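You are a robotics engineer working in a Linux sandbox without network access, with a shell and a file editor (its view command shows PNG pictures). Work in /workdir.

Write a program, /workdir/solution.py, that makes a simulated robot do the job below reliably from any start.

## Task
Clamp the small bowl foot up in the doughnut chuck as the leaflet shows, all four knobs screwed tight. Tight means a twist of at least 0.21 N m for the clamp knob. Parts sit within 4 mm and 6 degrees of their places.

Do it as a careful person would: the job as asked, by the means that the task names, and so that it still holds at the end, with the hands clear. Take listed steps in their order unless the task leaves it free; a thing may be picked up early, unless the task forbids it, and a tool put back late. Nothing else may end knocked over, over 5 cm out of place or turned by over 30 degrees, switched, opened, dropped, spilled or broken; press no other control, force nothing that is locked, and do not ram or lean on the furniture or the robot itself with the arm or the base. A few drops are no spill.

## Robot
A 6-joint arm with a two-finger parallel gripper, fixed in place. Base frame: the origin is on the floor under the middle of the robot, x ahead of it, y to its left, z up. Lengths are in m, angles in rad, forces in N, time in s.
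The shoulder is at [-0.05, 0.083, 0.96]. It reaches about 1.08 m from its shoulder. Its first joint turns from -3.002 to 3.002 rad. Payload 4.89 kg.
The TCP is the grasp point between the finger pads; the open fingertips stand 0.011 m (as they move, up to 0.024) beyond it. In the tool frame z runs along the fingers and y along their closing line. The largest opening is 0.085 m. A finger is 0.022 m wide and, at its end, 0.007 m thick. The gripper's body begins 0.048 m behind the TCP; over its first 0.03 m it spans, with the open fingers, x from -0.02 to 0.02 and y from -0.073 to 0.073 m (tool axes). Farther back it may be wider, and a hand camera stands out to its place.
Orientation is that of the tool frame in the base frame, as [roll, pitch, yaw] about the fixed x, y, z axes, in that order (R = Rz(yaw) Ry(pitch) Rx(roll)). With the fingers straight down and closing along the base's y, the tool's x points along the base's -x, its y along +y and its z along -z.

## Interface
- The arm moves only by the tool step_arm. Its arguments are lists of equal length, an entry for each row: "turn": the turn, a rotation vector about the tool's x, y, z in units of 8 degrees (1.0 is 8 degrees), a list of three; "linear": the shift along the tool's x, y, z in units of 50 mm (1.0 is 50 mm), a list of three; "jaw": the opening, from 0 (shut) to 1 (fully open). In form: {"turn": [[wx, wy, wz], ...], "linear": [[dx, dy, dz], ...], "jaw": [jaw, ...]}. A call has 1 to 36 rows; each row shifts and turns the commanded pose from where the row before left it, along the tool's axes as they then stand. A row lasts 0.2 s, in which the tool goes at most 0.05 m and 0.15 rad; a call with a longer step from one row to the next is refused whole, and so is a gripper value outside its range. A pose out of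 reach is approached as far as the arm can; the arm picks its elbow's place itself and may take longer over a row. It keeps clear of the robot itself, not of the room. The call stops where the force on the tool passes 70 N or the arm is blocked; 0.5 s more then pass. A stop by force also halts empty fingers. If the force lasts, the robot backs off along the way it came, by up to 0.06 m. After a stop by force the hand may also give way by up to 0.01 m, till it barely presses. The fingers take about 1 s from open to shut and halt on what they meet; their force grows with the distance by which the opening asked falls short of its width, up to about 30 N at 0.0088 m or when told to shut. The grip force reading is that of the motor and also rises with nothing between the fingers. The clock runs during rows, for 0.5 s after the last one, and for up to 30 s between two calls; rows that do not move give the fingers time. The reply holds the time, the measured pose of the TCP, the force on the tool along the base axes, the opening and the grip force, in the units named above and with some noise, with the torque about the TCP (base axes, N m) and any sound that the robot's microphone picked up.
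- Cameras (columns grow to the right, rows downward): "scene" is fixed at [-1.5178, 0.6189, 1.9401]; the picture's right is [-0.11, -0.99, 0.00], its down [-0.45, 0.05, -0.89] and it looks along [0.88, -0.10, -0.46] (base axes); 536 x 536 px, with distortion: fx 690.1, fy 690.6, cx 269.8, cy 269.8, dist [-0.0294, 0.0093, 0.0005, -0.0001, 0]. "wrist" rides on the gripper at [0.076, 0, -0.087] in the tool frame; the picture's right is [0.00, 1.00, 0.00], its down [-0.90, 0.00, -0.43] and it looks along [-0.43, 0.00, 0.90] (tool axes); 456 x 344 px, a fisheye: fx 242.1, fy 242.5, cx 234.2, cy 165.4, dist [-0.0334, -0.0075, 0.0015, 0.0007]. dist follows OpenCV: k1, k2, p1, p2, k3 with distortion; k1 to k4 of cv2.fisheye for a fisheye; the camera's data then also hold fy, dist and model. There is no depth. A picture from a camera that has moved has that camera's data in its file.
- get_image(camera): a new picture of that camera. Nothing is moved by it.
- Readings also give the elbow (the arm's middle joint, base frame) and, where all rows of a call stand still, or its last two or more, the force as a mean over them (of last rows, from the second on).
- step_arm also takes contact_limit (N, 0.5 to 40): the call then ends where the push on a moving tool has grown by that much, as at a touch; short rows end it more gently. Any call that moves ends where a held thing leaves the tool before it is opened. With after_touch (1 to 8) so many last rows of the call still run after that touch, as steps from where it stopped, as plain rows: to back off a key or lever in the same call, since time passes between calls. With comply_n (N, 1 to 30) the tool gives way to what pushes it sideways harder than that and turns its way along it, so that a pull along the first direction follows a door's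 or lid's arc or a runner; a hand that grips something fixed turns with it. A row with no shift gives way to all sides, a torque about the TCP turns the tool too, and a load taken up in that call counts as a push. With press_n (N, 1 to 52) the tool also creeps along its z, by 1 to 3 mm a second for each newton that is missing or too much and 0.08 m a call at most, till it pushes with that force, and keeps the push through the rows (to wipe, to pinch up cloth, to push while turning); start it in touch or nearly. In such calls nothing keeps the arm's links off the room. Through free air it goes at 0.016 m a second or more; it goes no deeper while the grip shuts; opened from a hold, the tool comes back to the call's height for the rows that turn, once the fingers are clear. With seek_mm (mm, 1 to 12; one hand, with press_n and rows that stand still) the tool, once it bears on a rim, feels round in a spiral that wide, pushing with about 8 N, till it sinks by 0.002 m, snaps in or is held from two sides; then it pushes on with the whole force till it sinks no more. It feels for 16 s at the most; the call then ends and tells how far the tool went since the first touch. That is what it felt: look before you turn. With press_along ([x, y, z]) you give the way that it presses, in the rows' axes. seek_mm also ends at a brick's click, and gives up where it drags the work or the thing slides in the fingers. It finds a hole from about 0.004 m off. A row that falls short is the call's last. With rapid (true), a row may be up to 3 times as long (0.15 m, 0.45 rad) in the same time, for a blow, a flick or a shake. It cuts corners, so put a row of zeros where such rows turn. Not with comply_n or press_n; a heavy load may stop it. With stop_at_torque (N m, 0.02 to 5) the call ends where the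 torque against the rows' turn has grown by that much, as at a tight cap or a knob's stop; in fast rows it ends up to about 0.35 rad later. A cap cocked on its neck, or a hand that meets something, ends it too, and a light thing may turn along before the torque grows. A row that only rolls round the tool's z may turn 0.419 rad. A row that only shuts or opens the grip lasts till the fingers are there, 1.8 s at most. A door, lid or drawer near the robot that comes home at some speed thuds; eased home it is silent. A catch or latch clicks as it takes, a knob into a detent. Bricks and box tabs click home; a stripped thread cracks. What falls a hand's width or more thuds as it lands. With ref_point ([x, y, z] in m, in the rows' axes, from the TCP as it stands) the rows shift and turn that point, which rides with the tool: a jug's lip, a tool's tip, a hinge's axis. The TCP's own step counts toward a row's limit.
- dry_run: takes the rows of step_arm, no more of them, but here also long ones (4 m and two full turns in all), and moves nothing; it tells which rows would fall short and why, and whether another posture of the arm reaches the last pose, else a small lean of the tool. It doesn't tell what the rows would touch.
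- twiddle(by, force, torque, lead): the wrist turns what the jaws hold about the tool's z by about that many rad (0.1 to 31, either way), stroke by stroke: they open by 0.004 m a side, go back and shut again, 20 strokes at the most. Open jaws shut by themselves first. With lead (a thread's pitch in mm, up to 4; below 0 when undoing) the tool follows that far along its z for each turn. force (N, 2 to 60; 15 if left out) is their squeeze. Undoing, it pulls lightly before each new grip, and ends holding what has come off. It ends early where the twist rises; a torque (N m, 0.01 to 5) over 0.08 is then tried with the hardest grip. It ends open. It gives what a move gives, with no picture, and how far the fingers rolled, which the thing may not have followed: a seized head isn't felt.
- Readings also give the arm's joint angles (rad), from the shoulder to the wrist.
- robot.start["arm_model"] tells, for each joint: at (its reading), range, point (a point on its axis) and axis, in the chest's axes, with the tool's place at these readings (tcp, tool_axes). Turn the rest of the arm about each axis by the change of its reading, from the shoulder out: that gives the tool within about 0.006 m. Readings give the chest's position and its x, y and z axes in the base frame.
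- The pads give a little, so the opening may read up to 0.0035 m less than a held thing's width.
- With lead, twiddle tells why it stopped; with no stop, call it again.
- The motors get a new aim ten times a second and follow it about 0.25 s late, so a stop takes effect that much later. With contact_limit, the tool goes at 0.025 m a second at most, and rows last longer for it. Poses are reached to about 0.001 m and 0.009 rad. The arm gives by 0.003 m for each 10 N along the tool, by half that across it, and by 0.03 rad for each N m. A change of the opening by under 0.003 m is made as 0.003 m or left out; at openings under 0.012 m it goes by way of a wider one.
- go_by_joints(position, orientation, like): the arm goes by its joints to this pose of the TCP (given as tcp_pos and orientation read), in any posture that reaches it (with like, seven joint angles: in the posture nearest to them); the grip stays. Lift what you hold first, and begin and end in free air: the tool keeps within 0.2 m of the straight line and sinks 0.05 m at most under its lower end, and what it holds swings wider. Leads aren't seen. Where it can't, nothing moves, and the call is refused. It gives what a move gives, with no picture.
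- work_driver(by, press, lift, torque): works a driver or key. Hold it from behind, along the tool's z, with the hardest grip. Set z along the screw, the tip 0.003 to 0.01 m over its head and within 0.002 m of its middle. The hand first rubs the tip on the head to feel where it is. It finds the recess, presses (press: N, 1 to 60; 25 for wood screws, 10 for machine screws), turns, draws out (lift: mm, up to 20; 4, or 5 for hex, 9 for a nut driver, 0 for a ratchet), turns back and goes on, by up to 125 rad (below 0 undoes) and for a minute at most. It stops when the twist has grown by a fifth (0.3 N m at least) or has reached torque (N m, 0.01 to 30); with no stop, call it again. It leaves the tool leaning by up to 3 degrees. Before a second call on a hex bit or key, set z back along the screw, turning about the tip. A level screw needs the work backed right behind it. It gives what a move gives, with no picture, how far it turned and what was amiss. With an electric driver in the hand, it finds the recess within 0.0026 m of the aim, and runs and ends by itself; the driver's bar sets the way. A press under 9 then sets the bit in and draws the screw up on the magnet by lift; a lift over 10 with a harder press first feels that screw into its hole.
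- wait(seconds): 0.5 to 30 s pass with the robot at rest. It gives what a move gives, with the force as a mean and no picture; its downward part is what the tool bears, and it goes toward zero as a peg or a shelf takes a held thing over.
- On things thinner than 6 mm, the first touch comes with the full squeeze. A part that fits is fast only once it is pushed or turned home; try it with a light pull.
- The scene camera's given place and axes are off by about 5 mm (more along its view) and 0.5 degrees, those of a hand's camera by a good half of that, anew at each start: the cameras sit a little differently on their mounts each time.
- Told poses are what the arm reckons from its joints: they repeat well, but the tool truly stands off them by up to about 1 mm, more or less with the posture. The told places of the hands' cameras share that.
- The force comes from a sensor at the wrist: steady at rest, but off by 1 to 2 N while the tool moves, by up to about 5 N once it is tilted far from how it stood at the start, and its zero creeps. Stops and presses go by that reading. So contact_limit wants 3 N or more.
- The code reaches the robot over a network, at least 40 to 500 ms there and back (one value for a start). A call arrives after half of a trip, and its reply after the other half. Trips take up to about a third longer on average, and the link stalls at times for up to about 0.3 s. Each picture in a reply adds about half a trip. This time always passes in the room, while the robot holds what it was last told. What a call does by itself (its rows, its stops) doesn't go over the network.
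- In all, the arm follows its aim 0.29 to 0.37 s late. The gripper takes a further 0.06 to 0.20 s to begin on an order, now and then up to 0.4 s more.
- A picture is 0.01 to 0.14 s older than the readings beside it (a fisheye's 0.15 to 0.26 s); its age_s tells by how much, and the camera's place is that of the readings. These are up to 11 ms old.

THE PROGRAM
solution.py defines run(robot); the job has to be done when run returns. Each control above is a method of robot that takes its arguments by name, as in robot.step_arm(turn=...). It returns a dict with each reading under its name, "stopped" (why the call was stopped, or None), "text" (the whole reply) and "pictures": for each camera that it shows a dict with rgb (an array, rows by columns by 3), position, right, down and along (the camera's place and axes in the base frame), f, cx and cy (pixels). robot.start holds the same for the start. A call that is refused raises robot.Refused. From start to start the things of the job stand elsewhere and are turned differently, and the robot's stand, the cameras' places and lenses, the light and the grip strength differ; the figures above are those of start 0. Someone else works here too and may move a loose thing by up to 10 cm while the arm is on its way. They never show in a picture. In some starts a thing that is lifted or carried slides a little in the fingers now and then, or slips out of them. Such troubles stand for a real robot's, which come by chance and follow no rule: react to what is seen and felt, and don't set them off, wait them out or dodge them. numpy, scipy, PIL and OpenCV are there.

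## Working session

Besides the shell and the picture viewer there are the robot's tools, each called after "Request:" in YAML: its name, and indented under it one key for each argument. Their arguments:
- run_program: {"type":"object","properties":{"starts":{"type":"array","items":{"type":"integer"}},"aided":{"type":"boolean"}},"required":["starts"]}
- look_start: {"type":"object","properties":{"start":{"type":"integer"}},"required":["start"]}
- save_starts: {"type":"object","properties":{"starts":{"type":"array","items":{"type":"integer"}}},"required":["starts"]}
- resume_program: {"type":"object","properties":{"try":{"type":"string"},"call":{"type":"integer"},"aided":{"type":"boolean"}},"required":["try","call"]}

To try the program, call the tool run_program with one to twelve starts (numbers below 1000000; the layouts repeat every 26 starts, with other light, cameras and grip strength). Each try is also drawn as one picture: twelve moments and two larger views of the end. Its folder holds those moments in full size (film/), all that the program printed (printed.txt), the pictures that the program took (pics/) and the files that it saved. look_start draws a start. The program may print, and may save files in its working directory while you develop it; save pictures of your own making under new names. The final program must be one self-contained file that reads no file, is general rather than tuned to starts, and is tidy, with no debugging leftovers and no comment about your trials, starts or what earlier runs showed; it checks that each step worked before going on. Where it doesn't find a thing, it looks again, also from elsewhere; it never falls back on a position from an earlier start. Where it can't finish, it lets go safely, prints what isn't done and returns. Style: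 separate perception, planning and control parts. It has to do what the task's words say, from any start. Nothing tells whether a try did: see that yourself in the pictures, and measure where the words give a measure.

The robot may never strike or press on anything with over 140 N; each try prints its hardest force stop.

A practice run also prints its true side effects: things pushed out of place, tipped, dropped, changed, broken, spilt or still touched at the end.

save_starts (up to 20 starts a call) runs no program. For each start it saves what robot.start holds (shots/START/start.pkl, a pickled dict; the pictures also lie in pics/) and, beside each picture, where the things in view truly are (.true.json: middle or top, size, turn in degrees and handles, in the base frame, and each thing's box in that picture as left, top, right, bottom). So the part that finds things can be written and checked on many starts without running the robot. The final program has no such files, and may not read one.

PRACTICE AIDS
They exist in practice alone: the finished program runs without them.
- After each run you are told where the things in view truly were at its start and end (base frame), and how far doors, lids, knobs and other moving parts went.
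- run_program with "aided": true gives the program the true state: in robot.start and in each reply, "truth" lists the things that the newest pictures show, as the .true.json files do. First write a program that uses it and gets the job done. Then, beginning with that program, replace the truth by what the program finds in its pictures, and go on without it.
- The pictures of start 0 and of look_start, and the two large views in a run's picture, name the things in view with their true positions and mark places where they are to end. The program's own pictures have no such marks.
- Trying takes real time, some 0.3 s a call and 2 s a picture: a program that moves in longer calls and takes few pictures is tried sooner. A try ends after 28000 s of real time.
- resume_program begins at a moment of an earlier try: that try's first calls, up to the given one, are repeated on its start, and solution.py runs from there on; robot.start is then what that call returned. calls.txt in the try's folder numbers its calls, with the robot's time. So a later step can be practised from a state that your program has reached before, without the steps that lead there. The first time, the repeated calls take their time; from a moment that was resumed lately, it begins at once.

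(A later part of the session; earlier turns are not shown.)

```bash
cd /workdir; cat src/30_kin.py src/32_space.py src/34_plan.py
```

```text
# -------------------------------------------------------------------- planning

class Kinematics:
    """The arm's elbow-up posture for a tool pose, from the arm model that the robot gives."""

    def __init__(self, start):
        model = start["arm_model"]
        points = np.array(model["point"]) + start["chest position"]
        forward, left = heading(np.array([0, np.pi / 2]) + model["at"][0])
        plane = points @ np.array([forward, UP]).T
        self.shoulder = at_height(points[0], points[1, 2])
        self.upper_arm = np.linalg.norm(plane[3] - plane[1])
        self.forearm = np.linalg.norm(plane[4] - plane[3])
        self.forearm_side, self.wrist_side = (points[[4, 5]] - points[0]) @ left
        hand_axis, wrist_axis = np.array(model["axis"][6]), np.array(model["axis"][5])
        self.wrist_link = abs((points[6] - points[5]) @ wrist_axis)
        self.hand_link = (np.array(model["tcp"]) + start["chest position"] - points[5]) @ hand_axis
        self.elbow_range = (model["range"][3][0] + 0.25, model["range"][3][1] - 0.1)
        self.roll_limit = model["range"][6][1] - 0.06

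    def swing(self, pose):
        """Angle of the first joint."""
        out = pose.p - self.hand_link * pose.R[:, 2] - self.shoulder
        return bearing(out) - np.arcsin(min(self.wrist_side / np.hypot(out[0], out[1]), 1.0))

    def balls(self, pose):
        """Centres and radii of balls that cover forearm and wrist; None if out of reach."""
        hand_axis, swing = pose.R[:, 2], self.swing(pose)
        left = heading(swing + np.pi / 2)
        wrist_axis = np.cross(hand_axis, left)
        if np.linalg.norm(wrist_axis) < 0.35:
            return None
        wrist_axis = unit(wrist_axis)
        roll = np.arctan2(pose.R[:, 1] @ wrist_axis, pose.R[:, 1] @ np.cross(wrist_axis, hand_axis))
        outer = pose.p - self.hand_link * hand_axis
        middle = outer - self.wrist_link * wrist_axis
        inner = middle - (self.wrist_side - self.forearm_side) * left
        root = self.shoulder + self.forearm_side * left
        span = np.linalg.norm(inner - root)
        bend = (span ** 2 - self.upper_arm ** 2 - self.forearm ** 2) / (2 * self.upper_arm * self.forearm)
        if not np.cos(self.elbow_range[1]) < bend < np.cos(self.elbow_range[0]) or abs(roll) > self.roll_limit:
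            return None
        along = (span ** 2 + self.upper_arm ** 2 - self.forearm ** 2) / (2 * span)
        line = unit(inner - root)
        elbow = root + along * line + np.sqrt(self.upper_arm ** 2 - along ** 2) * np.cross(line, left)
        centres = [elbow, (elbow + inner) / 2, (elbow + 3 * inner) / 4, inner - 0.02 * left, middle, outer,
                   outer + 0.06 * hand_axis]
        return np.array(centres), np.array([0.08, 0.05, 0.05, 0.055, 0.06, 0.06, 0.048])

    def within_reach(self, pose):
        """The pose, drawn toward the shoulder as far as is needed to reach it with ease."""
        inward = unit(at_height(self.shoulder - pose.p, 0.0))
        for pull in np.arange(0, 0.3, 0.01):
            if self.balls(pose.shifted((pull - 0.02) * inward)):
                return pose.shifted(pull * inward)
        raise Trouble("the arm can't reach where it has to look from")

    def between(self, start, end, step=0.028):
        """Poses from start (left out) straight to end, eased in and out; the hand rolls the way its joint can."""
        swing = self.swing(start)
        first = swing + wrap(start.yaw - swing)
        swing += wrap(self.swing(end) - swing)
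        spin = swing + wrap(end.yaw - swing) - first
        tilt = turn_vector((turn(UP * spin) @ start.R).T @ end.R)
        count = int(np.ceil(max(np.linalg.norm(end.p - start.p) / step, (abs(spin) + np.linalg.norm(tilt)) / 0.09, 1)))
        return [Pose(start.p + part * (end.p - start.p), turn(UP * spin * part) @ start.R @ turn(tilt * part))
                for part in (1 - np.cos(np.arange(1, count + 1) / count * np.pi)) / 2]

    def through(self, corners, step=0.028):
        """Poses from the first of these corners (left out) through the others."""
        return [pose for start, end in zip(corners, corners[1:]) if not end.near(start, 0.0002, 0.001)
                for pose in self.between(start, end, step)]


@lru_cache
def hand_points(gap):
    """Points on the hand in the tool frame, the margin to keep round each, and which lie behind the pads."""
    points = [circle(0.039, -back, 20)[0] for back in (0.1, 0.117, 0.134, 0.15)]
    plug = np.array([(-0.053, -0.018, -0.115), (-0.02, 0.018, -0.083)])
    for low, high in [*hand_boxes(gap), plug]:
        spacing = 0.008 if high[2] > -0.01 else 0.016
        marks = [np.linspace(a, b, int(np.ceil((b - a) / spacing - 0.01)) + 1) for a, b in zip(low, high)]
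        box = np.array(list(product(*marks)))
        points.append(box[np.any((box == low) | (box == high), axis=1)])
    points = np.concatenate(points)
    behind = points[:, 2] < finger_reach(gap) - 0.037
    camera = np.array([[0.08, 0, -0.097], [0.055, 0, -0.122]])
    return np.concatenate([points, camera]), np.r_[behind * 0.002, 0.02, 0.022], np.r_[behind, True, True]


def cylinders_of(thing, margin):
    """Rows of (middle, axis, radius, half height, bore) that cover a part."""
    rows, kind = [], thing.kind
    for (below, low), (above, high) in zip(kind.profile, kind.profile[1:]):
        cuts = np.linspace(0, 1, int(abs(above - below) / 0.005) + 2) if high > low else []
        for first, last in zip(cuts, cuts[1:]):
            radius = max(below + first * (above - below), below + last * (above - below))
            middle = thing.frame.to_base(UP * (low + (first + last) / 2 * (high - low)))
            bore = kind.bore - margin if kind.bore > 0.01 else -1.0
            rows.append([*middle, *thing.frame.R[:, 2], radius + margin, (last - first) * (high - low) / 2 + margin, bore])
    return rows


def post(foot, radius, height):
    return [*(foot + UP * height / 2), *UP, radius, height / 2, -1.0]


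def cylinder_distance(points, cylinders):
    middles, axes, (radius, half, bore) = cylinders[:, :3], cylinders[:, 3:6], cylinders[:, 6:].T
    along = points @ axes.T - np.sum(middles * axes, 1)
    square = np.sum(points ** 2, 1)[:, None] - 2 * points @ middles.T + np.sum(middles ** 2, 1)
    out = np.sqrt(np.maximum(square - along ** 2, 0))
    out, along = np.maximum(out - radius, bore - out), np.abs(along) - half
    return np.min(np.hypot(np.maximum(out, 0), np.maximum(along, 0)) + np.minimum(np.maximum(out, along), 0), axis=1)


class Space:
    """What the arm has to keep clear of."""

    CARD_HEIGHT, CARD_LEAN = 0.31, np.radians(22)

    def __init__(self, kinematics, bench, chuck, seated=(), loose=(), clutter=()):
        self.kinematics, self.bench = kinematics, bench
        rows = [post(chuck.p - UP * (CHUCK_THICKNESS + 0.001), CHUCK_RADIUS + 0.001, CHUCK_THICKNESS + 0.001),
                post(at_height(chuck.p, BENCH_Z), 0.045, CHUCK_Z - BENCH_Z), post(chuck.p, 0.005, PIN_HEIGHT)]
        rows += [post(foot, STUD_RADIUS + 0.001, STUD_HEIGHT) for foot in chuck.to_base(STUDS)]
        rows += [row for thing in seated for row in cylinders_of(thing, 0.0005)]
        rows += [row for thing in loose for row in cylinders_of(thing, 0.002)]
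        self.cylinders = np.array(rows + [post(*piece) for piece in clutter])

    def distance(self, points):
        """From each point to the nearest obstacle, the bench top aside."""
        x, y, z = self.bench.frame.to_tool(points).T
        (_, right), (back, left) = self.bench.low, self.bench.high
        distances = [cylinder_distance(points, self.cylinders), back - x, y - right, left + 0.1 - y]
        for foot, right, left in self.bench.cards:
            face = (foot - x) * np.cos(self.CARD_LEAN) + z * np.sin(self.CARD_LEAN)
            beyond = np.stack([face, np.maximum(right - y, y - left), z - self.CARD_HEIGHT])
            distances.append(np.linalg.norm(np.maximum(beyond, 0), axis=0) + np.minimum(beyond.max(0), 0) - 0.003)
        return np.min(distances, 0)

    def room(self, pose, gap, load=None, target=None):
        """Least clearance of arm, hand and load (points in the tool frame); -1 where the pose is out of reach.

        `target` (cylinders) is a part that only the finger pads may come near.
        """
        balls = self.kinematics.balls(pose)
        if balls is None:
            return -1.0
        points, margins, behind = hand_points(round(gap, 3))
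        points = pose.to_base(points)
        room = np.inf if target is None else np.min(cylinder_distance(points[behind], target) - margins[behind]) + 0.006
        points, margins = np.concatenate([points, balls[0]]), np.r_[margins, balls[1]]
        above = np.min(points[:, 2] - margins) - BENCH_Z
        if above < 0.0005:
            return above - 0.003
        if load is not None:
            room = min(room, self.distance(pose.to_base(load)).min())
        return min(room, np.min(self.distance(points) - margins))

    def least_room(self, poses, gap, enough, **options):
        """Least room over some poses; it stops counting once that is under `enough`."""
        room = np.inf
        for pose in poses:
            room = min(room, self.room(pose, gap, **options))
            if room < enough:
                break
        return room

    def route(self, start, end, gap, load=None):
        """Corners of a clear way from one pose to another, level above the loose parts."""
        if end.near(start, 0.012, 0.1):
            return [start, end]
        hanging = np.concatenate([hand_points(round(gap, 3))[0], np.zeros((0, 3)) if load is None else load])
        lowest = BENCH_Z + 0.085 - min(np.min(hanging @ pose.R[2]) for pose in (start, end))
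        level = max(start.p[2], end.p[2], lowest)
        ends = [(pose, self.room(pose, gap, load)) for pose in (start, end)]

        def over(pose, rise, pull=(0, 0)):
            """Above a pose, drawn by these parts of the way toward the front of the chuck (across, along)."""
            place = self.bench.frame.to_tool(pose.p)
            place[:2] += np.multiply(pull, [-0.08, 0.05] - place[:2])
            return Pose(at_height(self.bench.frame.to_base(place), level + rise), pose.R)

        def clear(pose, margin):
            needed = min([margin] + [room - 0.002 + 4 * margin * np.linalg.norm(pose.p - near.p) for near, room in ends])
            return self.room(pose, gap, load) > needed

        pulls = ((0, 0), (0.3, 0.3), (0.6, 0), (0.6, 0.6), (1, 1))
        ways = [[start, *[over(start, rise)] * steep, over(start, rise, first),
                 over(end, rise, last), *[over(end, rise)] * steep, end]
                for rise, first, last, steep in product((0, 0.04, 0.09, 0.16), pulls, pulls, (1, 0))]
        ways.sort(key=lambda way: np.linalg.norm(np.diff([pose.p for pose in way], axis=0), axis=1).sum() - 0.2 * len(way))
        for margin, way in product((0.02, 0.006, 0.001), ways):
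            if all(clear(pose, margin) for pose in self.kinematics.through(way, 0.02)):
                return way
        raise Trouble("no clear way for the arm")


@dataclass(frozen=True)
class Hold:
    """How a part is held and seated; heights are measured from its underside."""
    width: float        # gap between the fingers on it
    tips: float         # height that the fingertips go down to
    offset: float = 0.0     # from its axis to the middle of the wall that is gripped
    lean: float = 0.0       # most that the hand may lean while seating it
    drop: float = 0.0       # left for it to fall, where the inner finger meets the part below
    ease: float = 0.0       # by which the hand rises before it lets go
    spare: float = 0.012    # by which the fingers open to let go
    along: float = 0.0      # where the fingertips go on its axis when it lies on its side


HOLDS = {BLOCK: Hold(0.032, 0.030, lean=0.45),
         PAD: Hold(0.019, 0.003, offset=0.0575, drop=0.019, ease=0.004, spare=0.007),
         BOWL: Hold(0.044, 0.048, lean=0.45),
         COLLAR: Hold(0.023, 0.003, offset=0.0325, drop=0.011, ease=0.0005, spare=0.007),
         SLEEVE: Hold(0.019, 0.028, lean=1.0, along=0.036),
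         RING: Hold(0.060, 0.003, offset=0.0625, spare=0.0045),
         KNOB: Hold(0.0315, 0.004, along=0.0105)}
SPINS = np.arange(24) * np.pi / 12
LEANS = np.radians([0, 12, 24, 35, 45, 54, 64])
ROOMY, OPENING = 0.010, 0.012


def slack(kind):
    """How far a part can slide down in the fingers and still be held."""
    return kind.height - HOLDS[kind].tips


def grips(thing, lean):
    """Tool poses that close on a part, leaning by so much; each with the frame that the part is then held by."""
    kind, hold = thing.kind, HOLDS[thing.kind]
    reach, sink = finger_reach(hold.width), 0.011 * np.sin(lean)

    def tips_at(point, yaw, swing, aside=0.0):
        hand = Pose.hand(point, yaw, swing)
        return hand.shifted(-hand.R @ [aside, 0, reach])

    if thing.on_its_side:
        for frame in [thing.frame] + [thing.flipped().frame] * (kind is SLEEVE):
            point = frame.to_base(UP * hold.along) + UP * max(-0.003, 0.002 + sink - kind.radius)
            for way in (1, -1):
                yield tips_at(point, bearing(-way * frame.R[:, 2]), way * lean), frame
        return
    upright = thing.tilt < np.pi / 2
    base = thing.frame if upright else thing.flipped().frame
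    tips = hold.tips if upright or kind is not KNOB else 0.002
    for yaw, way, side in product(SPINS, (1, -1) if lean else (1,), (1, -1) if hold.offset else (0,)):
        if kind is SLEEVE:
            contacts = product((-0.004 * way,) if lean else (0, 0.004, -0.004), (tips, tips + 0.012))
        else:
            aside, lowest = 0.006 * min(lean / 0.6, 1), max(tips - sink, 0.0012) if hold.offset else tips
            contacts = [(way * aside, lowest + sink - aside * np.sin(lean))]
        for aside, height in contacts:
            point = side * hold.offset * heading(yaw + np.pi / 2) + UP * height
            yield base @ tips_at(point, yaw, way * lean, aside), base if kind in SYMMETRIC else thing.frame


@dataclass
class Pick:
    """A way to take a part: from `hover` to `grip`, then through the `exits`; `goals` are frames it may go to."""
    thing: Thing
    frame: Pose
    hover: Pose
    grip: Pose
    exits: list
    cost: float
    lean: float = 0.0
    goals: tuple = ()
    seats_it: bool = False

    @property
    def gap(self):
        return HOLDS[self.thing.kind].width + OPENING


class Planner:
    """Chooses grips, places to put things, and places to look from.

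    `least` is the room that the hand must have beyond the margins of the obstacles;
    grips near the `failed` ones are shunned.
    """

    def __init__(self, kinematics, scene):
        self.kinematics, self.scene = kinematics, scene
        self.failed, self.least = [], 0.001

    def space(self, without=None):
        scene = self.scene
        return Space(self.kinematics, scene.bench, scene.chuck, scene.seated,
                     [thing for thing in scene.loose if thing is not without], scene.clutter)

    def space_at_step(self, kind, without):
        """The space as it will be when the parts before this kind are seated."""
        scene, earlier = self.scene, PARTS[:PARTS.index(kind)]
        seated = [Thing(other, standing(seat)) for other in earlier for seat in scene.free_seats(other)]
        loose = [thing for thing in scene.loose if thing.kind not in earlier and thing is not without]
        return Space(self.kinematics, scene.bench, scene.chuck, scene.seated + seated, loose, scene.clutter)

    def seat_frames(self, kind):
        seats, yaw = self.scene.free_seats(kind), bearing(self.scene.chuck.R[:, 0])
        return [standing(seat, yaw + spin) for seat in seats for spin in (SPINS[::6] if kind is RING else SPINS)]

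    @staticmethod
    def entry(kind, goal):
        """How far above a goal a part is brought before it is lowered by feel."""
        on_chuck = goal.p[2] > CHUCK_Z - 0.005
        return slack(kind) + 0.009 + (CHUCK_Z + STUD_HEIGHT - goal.p[2] if on_chuck else 0.01)

    def best_goal(self, space, kind, held, goals, first_will_do=False):
        """Of the frames that a held part may go to, the one with room and with the hand least turned."""
        hold, in_hand = HOLDS[kind], held.inverse()
        awkwardness = [0.002 * abs(wrap((goal @ in_hand).yaw - self.scene.bench.yaw)) for goal in goals]
        best, best_score = None, -np.inf
        for index in np.argsort(awkwardness):
            if ROOMY - awkwardness[index] <= best_score:
                break
            goal, tool = goals[index], goals[index] @ in_hand
            if tool.R[2, 2] > -0.5:
                continue
            low = hold.drop + 0.012 if hold.offset and goal.p[2] > CHUCK_Z - 0.005 else 0.0
            poses = [tool.shifted(UP * rise) for rise in np.linspace(low, self.entry(kind, goal), 5)]
            room = space.least_room(poses, hold.width + hold.spare, self.least)
            if room >= self.least and min(room, ROOMY) - awkwardness[index] > best_score:
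                best, best_score = goal, min(room, ROOMY) - awkwardness[index]
                if first_will_do:
                    break
        return best

    def ways_out(self, space, thing):
        """Shifts (a little up, aside, up) by which a part comes out freely, the shortest first."""
        points, away = thing.surface(), bearing(thing.middle - self.scene.chuck.p)
        needed = min(space.distance(points).min() - 0.001, 0.004)
        directions = heading(np.array([away, bearing(self.kinematics.shoulder - thing.middle), away + 0.7, away - 0.7]))
        ways = []
        for slide in [0 * UP] + [length * direction for length in (0.02, 0.04, 0.07) for direction in directions]:
            for lift in (0.02, 0.012, 0.005, 0.0005) if len(ways) < 5 else ():
                corners = np.cumsum([0 * UP, lift * UP, slide, (0.07 - lift) * UP], axis=0)
                shifts = [start + part * (end - start) for start, end in zip(corners, corners[1:])
                          for part in np.linspace(0, 1, 7)[1:]]
                if all(space.distance(points + shift).min() > needed for shift in shifts):
                    ways.append(corners[1:])
                    break
        return ways

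    @staticmethod
    def lean_cost(lean):
        return 0.015 * lean + 0.02 * lean ** 2

    def pick_with(self, space, thing, grip, frame, ways):
        """The pick that uses this grip, without goals as yet; None where the hand has no room."""
        width, target = HOLDS[thing.kind].width, np.array(cylinders_of(thing, 0.0))
        backing = [grip.shifted(-back * grip.R[:, 2]) for back in (0, 0.015, 0.035, 0.07)]
        room = space.least_room(backing, width + OPENING, self.least, target=target)
        for way in ways if room >= self.least else ():
            exits = [grip.shifted(shift) for shift in way]
            if space.least_room([grip] + exits, width, self.least) >= self.least:
                hidden = 1 - np.mean(in_sight(thing.surface(), backing[-1].to_base(CAMERA), self.scene.screens()))
                cost = (0.002 * abs(wrap(grip.yaw - self.scene.bench.yaw)) - min(room, ROOMY) + 0.01 * hidden
                        + self.lean_cost(angle_between(grip.R[:, 2], -UP)) + 0.2 * (grip.p[2] - thing.middle[2])
                        + 0.008 * sum(grip.near(failed, 0.03, 0.4) for failed in self.failed))
                return Pick(thing, frame, backing[-1], grip, exits, cost)
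        return None

    def plan(self, space, thing, leans, goals, seats_it):
        """The best pick of a part after which it can be put at one of the goals."""
        ways, best = self.ways_out(space, thing), None
        for lean in leans if ways else ():
            picks = [self.pick_with(space, thing, grip, frame, ways) for grip, frame in grips(thing, lean)]
            for pick in sorted(filter(None, picks), key=lambda pick: pick.cost)[:6]:
                if best and pick.cost >= best.cost:
                    break
                if self.best_goal(space, thing.kind, pick.grip.inverse() @ pick.frame, goals, first_will_do=True):
                    best = replace(pick, lean=lean, goals=goals, seats_it=seats_it)
            if best and best.cost < self.lean_cost(lean + 0.2) - 0.2 * ROOMY:
                break
        return best

    def plan_seating(self, thing, space=None):
        """A pick after which the part can go straight onto the chuck."""
        kind = thing.kind
        if thing.tilt > np.pi / 4 and kind not in SYMMETRIC:
            return None
        leans = LEANS[3:] if thing.on_its_side else LEANS[LEANS <= HOLDS[kind].lean]
        return self.plan(space or self.space(thing), thing, leans, self.seat_frames(kind), True)

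    def plan_shift(self, thing):
        """A pick that brings a part to a free spot, upright or at least a quarter turn nearer to that."""
        kind, space = thing.kind, self.space(thing)
        tipped = thing.on_its_side or (kind is KNOB and thing.tilt > np.pi / 4)
        for spot in self.free_spots(space, kind, thing.middle, thing):
            frame = standing(spot)
            if tipped and not thing.on_its_side:
                frame = Pose(spot + UP * (kind.radius - 0.001), turn([0, np.pi / 2, 0]))
            goals = [Pose(frame.p, turn(UP * spin) @ frame.R) for spin in SPINS]
            pick = self.plan(space, thing, LEANS[3:] if tipped else LEANS, goals, False)
            if pick:
                return pick
        return None

    def next_pick(self, kind):
        """The best way to get on with the parts of this kind."""
        for self.least, plan in product((0.001, -0.002), (self.plan_seating, self.plan_shift)):
            picks = [pick for pick in map(plan, self.scene.loose_of(kind)) if pick]
            if picks:
                return min(picks, key=lambda pick: pick.cost)
        raise Trouble(f"the hand has no room to take the {kind.name}")

    def early_shift(self):
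        """A pick that moves a small part away from the chuck, if it could not be taken there in its turn."""
        for self.least, thing in product((0.001, -0.002), self.scene.loose_of(KNOB) + self.scene.loose_of(SLEEVE)):
            if apart(thing.middle, self.scene.chuck.p) < 0.2:
                pick = not self.plan_seating(thing, self.space_at_step(thing.kind, thing)) and self.plan_shift(thing)
                if pick:
                    return pick
        return None

    def adjusted(self, pick):
        """The same pick for the part's newest place; None if it has gone or the hand has no room any more."""
        thing, space = pick.thing, self.space(pick.thing)
        near = [(grip, frame) for grip, frame in grips(thing, pick.lean) if grip.near(pick.grip, 0.015, 0.15)]
        if thing not in self.scene.loose or not near:
            return None
        grip, frame = min(near, key=lambda choice: np.linalg.norm(choice[0].p - pick.grip.p))
        self.least -= 0.001
        fresh = self.pick_with(space, thing, grip, frame, self.ways_out(space, thing))
        return fresh and replace(fresh, lean=pick.lean, goals=pick.goals, seats_it=pick.seats_it)

    def free_spots(self, space, kind, near, without=None, count=3):
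        """A few places on the bench where a part stands free and can be taken for seating."""
        grid = Grid(self.scene.chuck.p, 0.3, 0.7, 0.015, self.scene.bench.yaw)
        points = grid.points(BENCH_Z).reshape(-1, 3)
        later = self.space_at_step(kind, without)
        around = np.min([where.distance(points + UP * z) for where in (space, later) for z in (0.005, 0.045)], 0)
        around, edge = around - kind.radius, self.scene.bench.room_at(points) - kind.radius
        score = (np.minimum(around, 0.05) + 0.5 * np.minimum(edge, 0.08) - 0.08 * np.linalg.norm(points - near, axis=1)
                 - np.maximum(np.linalg.norm(points - self.kinematics.shoulder, axis=1) - 0.85, 0))
        score[(around < 0.008) | (edge < 0.015)] = -np.inf
        for _ in range(15):
            spot = points[score.argmax()]
            if score.max() == -np.inf or count == 0:
                return
            score[np.linalg.norm(points - spot, axis=1) < 0.05] = -np.inf
            if self.plan(later, Thing(kind, standing(spot)), LEANS[:1], self.seat_frames(kind), True):
                count -= 1
                yield spot

    def viewpoints(self, kind, point, distance):
        """Free poses from which the camera looks straight at a point, high enough to pass over a lost part."""
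        space, poses = self.space(), []
        for swerve, lean in product((0, 0.75, -0.75, 1.5, -1.5, 2.2, -2.2), (-0.25, 0.05, 0.3, 0.65)):
            hand = Pose.hand(point, self.scene.bench.yaw + swerve, lean)
            pose = hand.shifted(-hand.R @ (CAMERA + distance * CAMERA_AXIS))
            if (pose.p[2] > BENCH_Z + 0.08 + 1.5 * kind.radius and space.room(pose, OPEN) > 0.02
                    and in_sight(point[None], pose.to_base(CAMERA), self.scene.screens())[0]):
                poses.append(pose)
        return poses

    def best_view(self, kind, camera, points, weights):
        """A pose that shows the weightiest point that can be seen at all, and as much as may be of the others."""
        def gain(pose):
            return weights @ camera.shows(points, pose) * (1 - 0.04 * abs(wrap(pose.yaw - self.scene.bench.yaw)))

        for focus in np.argsort(-weights)[:200]:
            poses = self.viewpoints(kind, points[focus], 0.3)
            if poses:
                return max(poses, key=gain)
            weights[focus] = 0
        raise Trouble("no place to look from")

    def views_round(self, lead):
        """Three poses that show a lead from sides as different as may be, and from above if they can."""
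        poses, eyes = self.viewpoints(lead.kind, lead.point, 0.2 + 1.2 * lead.kind.radius), [lead.view.place]
        for _ in range(min(3, len(poses))):
            places = np.array([pose.to_base(CAMERA) for pose in poses])
            best = np.argmax(np.linalg.norm(places[:, None] - eyes, axis=-1).min(1) + 1.5 * places[:, 2])
            eyes.append(places[best])
            yield poses.pop(best)
```

```bash
cd /workdir; cat src/40_arm.py src/20_scene.py src/12_bench.py; cat dev/hook.py dev/drop.py
```

```text
# --------------------------------------------------------------------- control

class Arm:
    """Moves the tool; keeps track of the pose last commanded and of whether the fingers hold something."""

    ROWS = 36

    def __init__(self, robot, kinematics):
        self.robot, self.kinematics = robot, kinematics
        self.mount, self.held_width = np.zeros(6), 0.0
        self._read(robot.start)
        self.aim, self.jaw = self.pose, min(self.gap / OPEN, 1.0)

    def _read(self, reply):
        self.pose = Pose(np.array(reply["tcp_pos"]), Rotation.from_euler("xyz", reply["orientation"]).as_matrix())
        self.gap, self.stopped = reply["finger_gap"], reply["stopped"] or ""

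    def _call(self, control, **arguments):
        try:
            reply = control(**arguments)
        except self.robot.Refused as refusal:
            raise Trouble(f"a move was refused ({refusal})") from refusal
        self._read(reply)
        return reply

    def _rows(self, poses, **options):
        turns, shifts, last = [], [], self.aim
        for pose in poses:
            turns.append((turn_vector(last.R.T @ pose.R) / np.radians(8)).tolist())
            shifts.append((last.to_tool(pose.p) / 0.05).tolist())
            last = pose
        self._call(self.robot.step_arm, turn=turns, linear=shifts, jaw=[self.jaw] * len(poses), **options)
        self.aim = self.pose if self.stopped else last
        if self.held_width and (self.gap < self.held_width / 3 or "left the tool" in self.stopped):
            self.held_width = 0.0
            raise Slipped("the part left the fingers")

    def _follow(self, poses):
        """Through these poses in free air, and at rest in the last."""
        poses = poses + [poses[-1]] * 2
        for first in range(0, len(poses), self.ROWS):
            self._rows(poses[first:first + self.ROWS])
            if self.stopped:
                raise Trouble(f"the arm was {self.stopped}")
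        # In free air the tool stands within one motor step of what was commanded.
        shift, twist = self.pose.p - self.aim.p, turn_vector(self.pose.R @ self.aim.R.T)
        self.aim = Pose(self.pose.p - np.clip(shift, -0.0007, 0.0007),
                        turn(twist - np.clip(twist, -0.006, 0.006)) @ self.aim.R)

    def travel(self, *corners, step=0.028):
        for way in (corners, corners[-1:]):
            self._follow(self.kinematics.through([self.aim, *way], step) or [self.aim])
            if self.pose.near(corners[-1], 0.003, 0.03):
                return
        raise Trouble("the arm fell short of its pose")

    def align(self, pose, point):
        """Goes to a near pose, and trims till this point of the tool frame stands plumb over its place."""
        self.travel(pose, step=0.01)
        for _ in range(3):
            miss = at_height(pose.to_base(point) - self.pose.to_base(point), 0.0)
            if np.linalg.norm(miss) < 0.0006:
                return
            self._follow([self.aim.shifted(0.7 * miss)])

    def feel(self, shift, limit=4.0):
        """Straight along `shift` till the tool touches something; True if it did."""
        start, count = self.aim, int(np.clip(np.ceil(np.linalg.norm(shift) / 0.004), 1, self.ROWS))
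        self._rows([start.shifted(shift * (row + 1) / count) for row in range(count)], contact_limit=limit)
        if "row's line" in self.stopped:
            self.aim = start.shifted(unit(shift) * (unit(shift) @ (self.pose.p - start.p)))
        return bool(self.stopped)

    def creep(self, place, limit):
        """Straight to a place where there may be little room; a touch on the way is a trouble."""
        if np.linalg.norm(place - self.aim.p) > 0.0004 and self.feel(place - self.aim.p, limit):
            raise Trouble("the hand touched something on its way")

    def reach_for(self, place):
        """Like `creep`, but the fingertips may brush what the part stands on at the very end."""
        way = place - self.aim.p
        if self.feel(way, 6):
            if np.linalg.norm(place - self.pose.p) > 0.003:
                raise Trouble("the hand touched something on its way")
            self._follow([self.aim.shifted(-0.001 * unit(way))])

    def seek(self):
        """Presses down lightly and feels round for the hole or peg that the held part should meet."""
        self._rows([self.aim] * 2, press_n=8, seek_mm=4, press_along=(-UP @ self.aim.R).tolist())
        self.aim = self.pose

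    def open_to(self, gap):
        self.held_width, self.jaw = 0.0, min(gap / OPEN, 1.0)
        if abs(self.gap - gap) > 0.001:
            self._rows([self.aim] * 3)

    def shut_on(self, width):
        self.jaw = 0.0
        self._rows([self.aim] * 3)
        if not -0.005 < self.gap - width < 0.003:
            raise Trouble(f"the fingers shut to {self.gap * 1000:.0f} mm instead of {width * 1000:.0f} mm")
        self.held_width = self.gap

    def screw(self, angle, torque, lead):
        """Turns what is between the fingers; returns the angle rolled and whether the torque was reached."""
        reply = self._call(self.robot.twiddle, by=angle, force=15, torque=torque, lead=lead * 1000)
        self.aim, self.held_width, self.jaw = self.pose, 0.0, min(self.gap / OPEN, 1.0)
        if "shut on nothing" in reply["text"]:
            raise Slipped("the knob left the fingers")
        return abs(reply.get("fingers rolled", 0.0)), "rose to the torque" in reply["text"]

    def look(self):
        picture = self.robot.get_image(camera="wrist")["pictures"]["wrist"]
        return View(picture, self.mount, self.pose, self.gap)


class Scene:
    """What is known of the bench: the chuck, the parts seated on it, the loose parts, and other clutter.

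    `fallen` is the kind of a part that has left the fingers and is not found yet.
    """

    def __init__(self, finder, bench, chuck):
        self.finder, self.bench, self.chuck = finder, bench, chuck
        self.seated, self.loose, self.clutter = [], [], []
        self.fallen = None

    def things(self):
        disc = Thing(DISC, self.chuck.shifted(-CHUCK_THICKNESS * UP))
        studs = [Thing(STUD, standing(foot)) for foot in self.chuck.to_base(STUDS)]
        clutter = [Thing(Kind("clutter", None, ((radius, 0), (radius, height))), standing(foot))
                   for foot, radius, height in self.clutter]
        return [disc] + studs + self.seated + self.loose + clutter

    def screens(self):
        discs = [(self.chuck.p, CHUCK_RADIUS), (self.chuck.p - CHUCK_THICKNESS * UP, CHUCK_RADIUS)]
        return discs + [(thing.frame.to_base(height * UP), radius) for thing in self.seated
                        for radius, height in thing.kind.profile if radius > 0.02]

    def free_seats(self, kind):
        seats = self.chuck.to_base(SEATS[kind])
        return [seat for seat in seats
                if all(apart(seat, thing.frame.p) > 0.02 for thing in self.seated if thing.kind is kind)]

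    def loose_of(self, kind):
        return [thing for thing in self.loose if thing.kind is kind]

    def missing(self):
        return [kind for kind in PARTS if len(self.loose_of(kind)) < len(self.free_seats(kind))]

    def open_top(self, points):
        return self.bench.room_at(points) > 0

    def resting_places(self, kind):
        """Points spread over where the top of a part can be: on the bench round the job's things, and on the chuck."""
        points = Grid(self.bench.frame.to_base([0.03, 0.15, 0]), 0.25, 0.6, 0.02, self.bench.yaw).points(BENCH_Z)
        out = np.linalg.norm((points - self.chuck.p)[..., :2], axis=-1)
        return np.concatenate([points[self.open_top(points) & (out > 0.07)] + UP * min(kind.height, 0.02),
                               points[out < CHUCK_RADIUS] + UP * (CHUCK_Z + STUD_HEIGHT - BENCH_Z)])

    def update(self, views, near=None):
        """Forgets the loose parts that these views show to be gone, and notes those that stand upright on the bench."""
        middle, reach = (self.bench.frame.to_base([0.03, 0.18, 0]), (0.25, 0.6)) if near is None else (near, (0.2, 0.2))
        self.loose = [thing for thing in self.loose if not any(self.finder.is_gone(view, thing) for view in views)]
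        for kind in PARTS:
            # A fallen part can pass for an upright one, unless it is as slender as a sleeve.
            if self.free_seats(kind) and (kind is SLEEVE or kind is not self.fallen):
                for match in self.finder.upright(views, kind, middle, reach, self.bench.yaw, self.open_top):
                    self.note(match.thing)

    def examine(self, lead, views):
        """Notes what views from several sides show a lead to be."""
        def vacant(points):
            others = [thing.middle for thing in self.seated + self.loose if thing.kind is SLEEVE]
            return np.all([np.linalg.norm((points - other)[..., :2], axis=-1) > 0.016 for other in others], 0)

        self.update(views, lead.point)
        if lead.kind not in self.missing():
            return
        matches = [Traces(lead, views, self).part()]
        if lead.kind is SLEEVE:
            seated = [self.finder.fit_level(views, Thing(SLEEVE, standing(seat))) for seat in self.free_seats(SLEEVE)]
            matches += [match for match in seated if match.good]
            for floor in np.arange(BENCH_Z + 0.007, CHUCK_Z + 0.075, 0.007):
                matches += self.finder.upright(views, SLEEVE, lead.point, (0.06, 0.06), 0.0, vacant, floor)
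        matches = [match for match in matches if match and match.hits >= 30]
        if matches:
            thing = max(matches, key=lambda match: match.hits).thing
            self.note(Thing(RING, self.finder.ring_holes(views, thing.frame)) if thing.kind is RING else thing)
            self.fallen = None

    def is_on_seat(self, thing):
        """Whether a part sits on a free seat; a knob may yet have to be screwed down."""
        return thing.tilt < 0.08 and any(
            apart(seat, thing.frame.p) < 0.0035 and -0.003 < thing.frame.p[2] - seat[2] < 0.003 + THREAD * (thing.kind is KNOB)
            for seat in self.free_seats(thing.kind))

    def note(self, thing):
        self.clutter = [piece for piece in self.clutter if apart(piece[0], thing.middle) > thing.kind.radius]
        same = [known for known in self.loose_of(thing.kind)
                if np.linalg.norm(known.middle - thing.middle) < 1.5 * thing.kind.radius]
        if not same:
            (self.seated if self.is_on_seat(thing) else self.loose).append(thing)
        elif same[0].stands_on_bench:
            same[0].frame = thing.frame

    def note_clutter(self, views):
        """Whatever else stands on the bench, as (middle, radius, height) of a cylinder round it."""
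        grid = Grid(self.chuck.p, 0.35, 1.0, 0.003, self.bench.yaw)
        points = grid.points(BENCH_Z)
        covered = np.any([view.sample(points)[1] for view in views], 0) & (self.bench.room_at(points) > 0.012)
        covered &= ~np.any([bare_bench(view, self.finder.bench, grid) for view in views], 0)
        covered &= self.bench.frame.to_tool(points)[..., 0] < min([foot for foot, _, _ in self.bench.cards] + [1.0]) - 0.012
        known = [(self.chuck.p, CHUCK_RADIUS + 0.02)] + [(thing.middle, thing.kind.radius) for thing in self.loose]
        for middle, radius in known:
            covered &= np.linalg.norm((points - middle)[..., :2], axis=-1) > radius + 0.018
        labels, count = ndimage.label(ndimage.binary_opening(covered))
        self.clutter = []
        for label in range(1, count + 1):
            middle, radius = cv2.minEnclosingCircle(points[labels == label][:, :2].astype(np.float32))
            if 0.006 < radius < 0.08:
                self.clutter.append((at_height(middle, BENCH_Z), radius + 0.004, min(5 * radius, 0.16)))


def likeness(shade, material, spread, darkest=-0.6):
    """0 to 1: how well tints (as differences from the bench's) match a material."""
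    miss = np.sum((shade[..., :2] - material[:2]) ** 2, -1)
    return np.exp(-miss / (2 * spread ** 2)) * (shade[..., 2] > material[2] + darkest)


def bench_tint(view):
    """Tint of the bench top: the greenest large patch at bench height within the arm's reach."""
    points = Grid(np.zeros(3), 1.1, 1.1, 0.006).points(BENCH_Z)
    colours, seen = view.sample(points)
    tints = tint(cv2.blur(colours, (3, 3)))
    tints = tints[ndimage.binary_erosion(seen) & (tints[..., 2] > 3.7) & (tints[..., 1] < 0.05)
                  & (np.linalg.norm(points[..., :2], axis=-1) > 0.35)]
    if len(tints) < 500:
        return None
    warmth = tints[:, 0] + 0.5 * tints[:, 1]
    middle = np.median(tints[warmth <= np.percentile(warmth, 12)], 0)
    for _ in range(6):
        miss = np.linalg.norm(tints[:, :2] - middle[:2], axis=1)
        middle = np.median(tints[miss <= max(0.04, miss.min())], 0)
    return middle


def spot_chuck(view, bench):
    """Rough middle of the whole wooden disc that is the chuck, and a score from 0 to 1."""
    grid = Grid(np.zeros(3), 1.15, 1.15, 0.005)
    points = grid.points(CHUCK_Z)
    colours, seen = view.sample(points)
    wood = likeness(tint(cv2.blur(colours, (3, 3))) - bench, WOOD, 0.09) * seen
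    score = (0.5 * grid.ring_mean(wood, 0.04, CHUCK_RADIUS) + 0.5 * grid.ring_mean(wood, 0, 0.035)
             - 0.7 * grid.ring_mean(wood, CHUCK_RADIUS + 0.005, CHUCK_RADIUS + 0.03))
    score[np.abs(np.linalg.norm(points[..., :2], axis=-1) - 0.7) > 0.35] = 0
    best = np.unravel_index(score.argmax(), score.shape)
    return points[best], float(score[best])


def bare_bench(view, bench, grid):
    """Cells in which a view shows bare bench."""
    colours, seen = view.sample(grid.points(BENCH_Z))
    shade = tint(cv2.blur(colours, (3, 3))) - bench
    return seen & (np.linalg.norm(shade[..., :2], axis=-1) < 0.06) & (np.abs(shade[..., 2] + 0.3) < 0.7)


def large_patches(mask, least):
    """The patches of a mask that are not thin and have at least so many cells."""
    labels, _ = ndimage.label(ndimage.binary_opening(mask, iterations=2))
    return (labels > 0) & (np.bincount(labels.ravel()) >= least)[labels]


def bench_cells(views, bench, grid):
    """Cells of bare bench, in patches that reach to near the grid's middle."""
    bare = large_patches(np.any([bare_bench(view, bench, grid) for view in views], 0), 0.01 / grid.cell ** 2)
    labels, _ = ndimage.label(bare)
    near = np.linalg.norm(grid.points(0.0) - grid.middle, axis=-1) < 0.25
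    if not (bare & near).any():
        raise Trouble("no bench in view")
    return np.isin(labels, labels[bare & near])


def bench_facing(view, bench, chuck):
    """Yaw that looks straight across the bench: square to its edge on the robot's side."""
    grid = Grid(chuck, 0.6, 0.6, 0.005)
    cells = np.argwhere(bench_cells([view], bench, grid))
    points = grid.point(cells, 0.0)
    yaws = bearing(chuck) + np.radians(np.arange(-50, 50, 0.5))
    depths = points @ heading(yaws).T
    fronts = np.percentile(depths, 0.2, axis=0)
    return yaws[np.argmax(np.sum(depths < fronts + 0.02, axis=0))]


@dataclass
class Bench:
    """The bench top, in a frame whose x runs across it, away from the robot.

    Walls are taken to stand at its back and at its ends. `cards` holds the
    leaflets that lean on it, each as (foot's x, right end's y, left end's y).
    """
    frame: Pose
    low: np.ndarray
    high: np.ndarray
    cards: list

    @property
    def yaw(self):
        return bearing(self.frame.R[:, 0])

    def room_at(self, points):
        """How far points lie inside the bench's open top."""
        flat = self.frame.to_tool(points)[..., :2]
        room = np.minimum(flat - self.low, self.high - flat).min(-1)
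        for foot, right, left in self.cards:
            outside = np.stack([foot - flat[..., 0], right - flat[..., 1], flat[..., 1] - left])
            room = np.minimum(room, outside.max(0))
        return room


def measure_bench(views, bench, chuck, yaw):
    grid = Grid(chuck, 0.45, 1.0, 0.005, yaw)
    frame, points = standing(at_height(chuck, BENCH_Z), yaw), grid.points(BENCH_Z)
    flat = frame.to_tool(points)[..., :2]
    bare = bench_cells(views, bench, grid)
    low, high = np.percentile(flat[bare], [0.1, 99.9], axis=0)
    paper = np.any([seen & (likeness(tint(cv2.blur(colours, (2, 2))) - bench, PAPER, 0.035) > 0.4)
                    for colours, seen in (view.sample(points) for view in views)], 0)
    paper &= ~bare & np.all((flat > low + 0.02) & (flat < high - 0.04), -1)
    labels, count = ndimage.label(large_patches(ndimage.binary_closing(paper, np.ones((3, 9))), 60))
    cards = []
    for label in range(1, count + 1):
        patch = labels == label
        columns = np.flatnonzero(patch.any(0))
        nearest = flat[patch.argmax(0)[columns], columns]
        foot = np.percentile(nearest[:, 0], 30)
        along = nearest[nearest[:, 0] < foot + 0.02, 1]
        if np.ptp(along) > 0.12:
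            cards.append((foot - 0.005, along.min() - 0.005, along.max() + 0.005))
    return Bench(frame, low, high, cards)


import pickle, sys, time
np.set_printoptions(precision=4, suppress=True, linewidth=250)
_run, _LOG, _SHOTS, _S = run, [], [], {}
_WORD = {BLOCK: 'block', PAD: 'pad', BOWL: 'bowl', COLLAR: 'collar', SLEEVE: 'stop sleeve', RING: 'clamp ring', KNOB: 'clamp knob'}
def _log(*a): _LOG.append('%3d %6.1f ' % (_S['n'], _S['t']) + ' '.join(str(x) for x in a))
def _pk(t): return (PARTS.index(t.kind), t.frame.p, t.frame.R)
class _R:
    def __init__(s, r): s.r, s.start, s.Refused = r, r.start, r.Refused
    def __getattr__(s, name):
        def f(**k):
            rep = getattr(s.r, name)(**k); _S['n'] += 1; _S['t'] = rep.get('time_s', _S['t']); _S['rep'] = rep
            if name != 'get_image':
                o = {a: b for a, b in k.items() if a not in ('turn', 'linear', 'jaw', 'press_along')}
                _log('  ', name[:4], len(k.get('jaw', [])), o or '', np.array(rep['tcp_pos']), 'gap %.4f' % rep['finger_gap'], 'F', np.round(rep['ft_force'], 1), (rep['stopped'] or '')[8:75],
                     ('M %s ' % rep['moment'] + ' '.join(rep['text'].split('elbow')[-1][28:260].split())) if name == 'twiddle' or 'seek_mm' in k else '', rep.get('sound', ''), rep.get('sounds', ''))
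            return rep
        return f
def _truth(kind, p):
    T = [t for t in _S.get('truth') or [] if _WORD[kind] in t['name']]
    if not T: return ''
    t = min(T, key=lambda t: np.linalg.norm(p - t['centre']))
    return 'fit-true %s tilt %s yaw %s' % (np.round((p - t['centre']) * 1000, 1), t['tilt'], t['yaw'])
def _wrap(cls, name, after=None, before=None):
    f = getattr(cls, name)
    def g(s, *a, **k):
        if before: before(s, *a)
        r = f(s, *a, **k)
        if after: after(s, r, *a)
        return r
    setattr(cls, name, g)
def _shot(s, v):
    rep = _S['rep']; _S['truth'] = rep.get('truth'); pic = dict(rep['pictures']['wrist']); pic['rgb'] = cv2.imencode('.png', pic['rgb'])[1]
    fr = sys._getframe(2); tag = [f.f_code.co_name for f in (fr, fr.f_back, fr.f_back.f_back) if f.f_code.co_name not in ('look', 'look_from')][0]
    j = _S['job']
    _SHOTS.append(dict(n=_S['n'], tag=tag, pic=pic, p=s.pose.p, R=s.pose.R, gap=s.gap, truth=rep.get('truth'), load=j.load and _pk(j.load),
                       seated=j.scene and [_pk(t) for t in j.scene.seated], loose=j.scene and [_pk(t) for t in j.scene.loose]))
    _log('LOOK', len(_SHOTS) - 1, tag)
_wrap(Arm, 'look', _shot)
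def _m(m): return 'hits %d share %.2f tilt %.1f yaw %.1f %s' % (m.hits, m.share, np.degrees(m.thing.tilt), np.degrees(bearing(m.thing.frame.R[:, 0])), _truth(m.thing.kind, m.thing.middle))
_wrap(PartFinder, 'fit_held', lambda s, m, v, load, sl: _log('HELD', load.kind.name, 'moved', np.round((v.tool.to_tool(m.thing.middle) - load.middle) * 1000, 1), _m(m)))
_wrap(PartFinder, 'fit_free', lambda s, m, v, t: _log('SEATED', t.kind.name, 'off', np.round((m.thing.middle - t.middle) * 1000, 1), _m(m)))
_wrap(Job, 'take', before=lambda s, p: _log('TAKE', p.thing.kind.name, np.round(s.scene.bench.frame.to_tool(p.thing.middle), 3), 'tilt %.0f lean %.0f yaw %.0f seats %s cost %.4f' % (np.degrees(p.thing.tilt), np.degrees(p.lean), np.degrees(wrap(p.grip.yaw - s.scene.bench.yaw)), p.seats_it, p.cost)))
_wrap(Planner, 'adjusted', lambda s, r, p: _log('ADJ', r and np.round((r.grip.p - p.grip.p) * 1000, 1), _truth(p.thing.kind, p.thing.middle)))
_wrap(Job, 'lower', lambda s, r, g, e: _log('LOWER', r, '%.1f mm' % (1000 * s.height_over(g))))
_wrap(Job, 'survey', lambda s, r: _log('SURVEY', s.scene.chuck.p, s.arm.mount, 'missing', [k.name for k in s.scene.missing()]))
_wrap(Scene, 'examine', before=lambda s, l, v: _log('LEAD', l.kind.name, np.round(s.bench.frame.to_tool(l.point), 3), len(v)))
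_wrap(Traces, 'part', lambda s, m: _log('TRACES', m and _m(m), m and np.round(s.scene.bench.frame.to_tool(m.thing.middle), 3), m and 'fill %.2f' % s.fill(m.thing.middle, m.thing.frame.R[:, 2])))
_print = print
def print(*a):
    _log('PRINT', *a); _print('[%d]' % _S['n'], *a)
def run(robot):
    _S.update(n=0, t=0); init = Job.__init__
    def init2(s, r): init(s, r); _S['job'] = s
    Job.__init__ = init2; t0 = time.process_time()
    try: _run(_R(robot))
    finally:
        j = _S['job']; sc = j.scene
        _print('calls', _S['n'], 'pics', len(_SHOTS), 'cpu %.0f' % (time.process_time() - t0))
        open('log.txt', 'w').write('\n'.join(_LOG) + '\n')
        pickle.dump(dict(shots=_SHOTS, mount=j.arm.mount, model={k: robot.start[k] for k in ('arm_model', 'chest position')},
                         scene=sc and dict(green=sc.finder.bench, chuck=(sc.chuck.p, sc.chuck.R), bench=(sc.bench.frame.p, sc.bench.frame.R, sc.bench.low, sc.bench.high, sc.bench.cards), clutter=sc.clutter)), open('shots.pkl', 'wb'))

_INJ = dict(at=None)
_rng = np.random.default_rng(int(abs(np.sum(0))))
def _inject_rows(s, poses, **o):
    if _INJ['at'] is not None and s.held_width and not o:
        last = s.aim; jaws = []; hit = False
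        for k, p in enumerate(poses):
            _INJ['at'] -= np.linalg.norm(p.p - last.p); last = p
            if _INJ['at'] < 0:
                poses = poses[:k + 4]; turns, shifts, last = [], [], s.aim
                for pose in poses:
                    turns.append((turn_vector(last.R.T @ pose.R) / np.radians(8)).tolist()); shifts.append((last.to_tool(pose.p) / 0.05).tolist()); last = pose
                jaws = [0.0] * k + [min((s.held_width + 0.015) / 0.085, 1)] * (len(poses) - k)
                s._read(s.robot.step_arm(turn=turns, linear=shifts, jaw=jaws)); s.aim = s.pose
                s.jaw = jaws[-1]; s.held_width = 0; _INJ['at'] = None; _rows0(s, [s.aim] * 4)
                _log('INJECTED'); raise Slipped('injected slip')
    return _rows0(s, poses, **o)
_rows0 = Arm._rows; Arm._rows = _inject_rows
```

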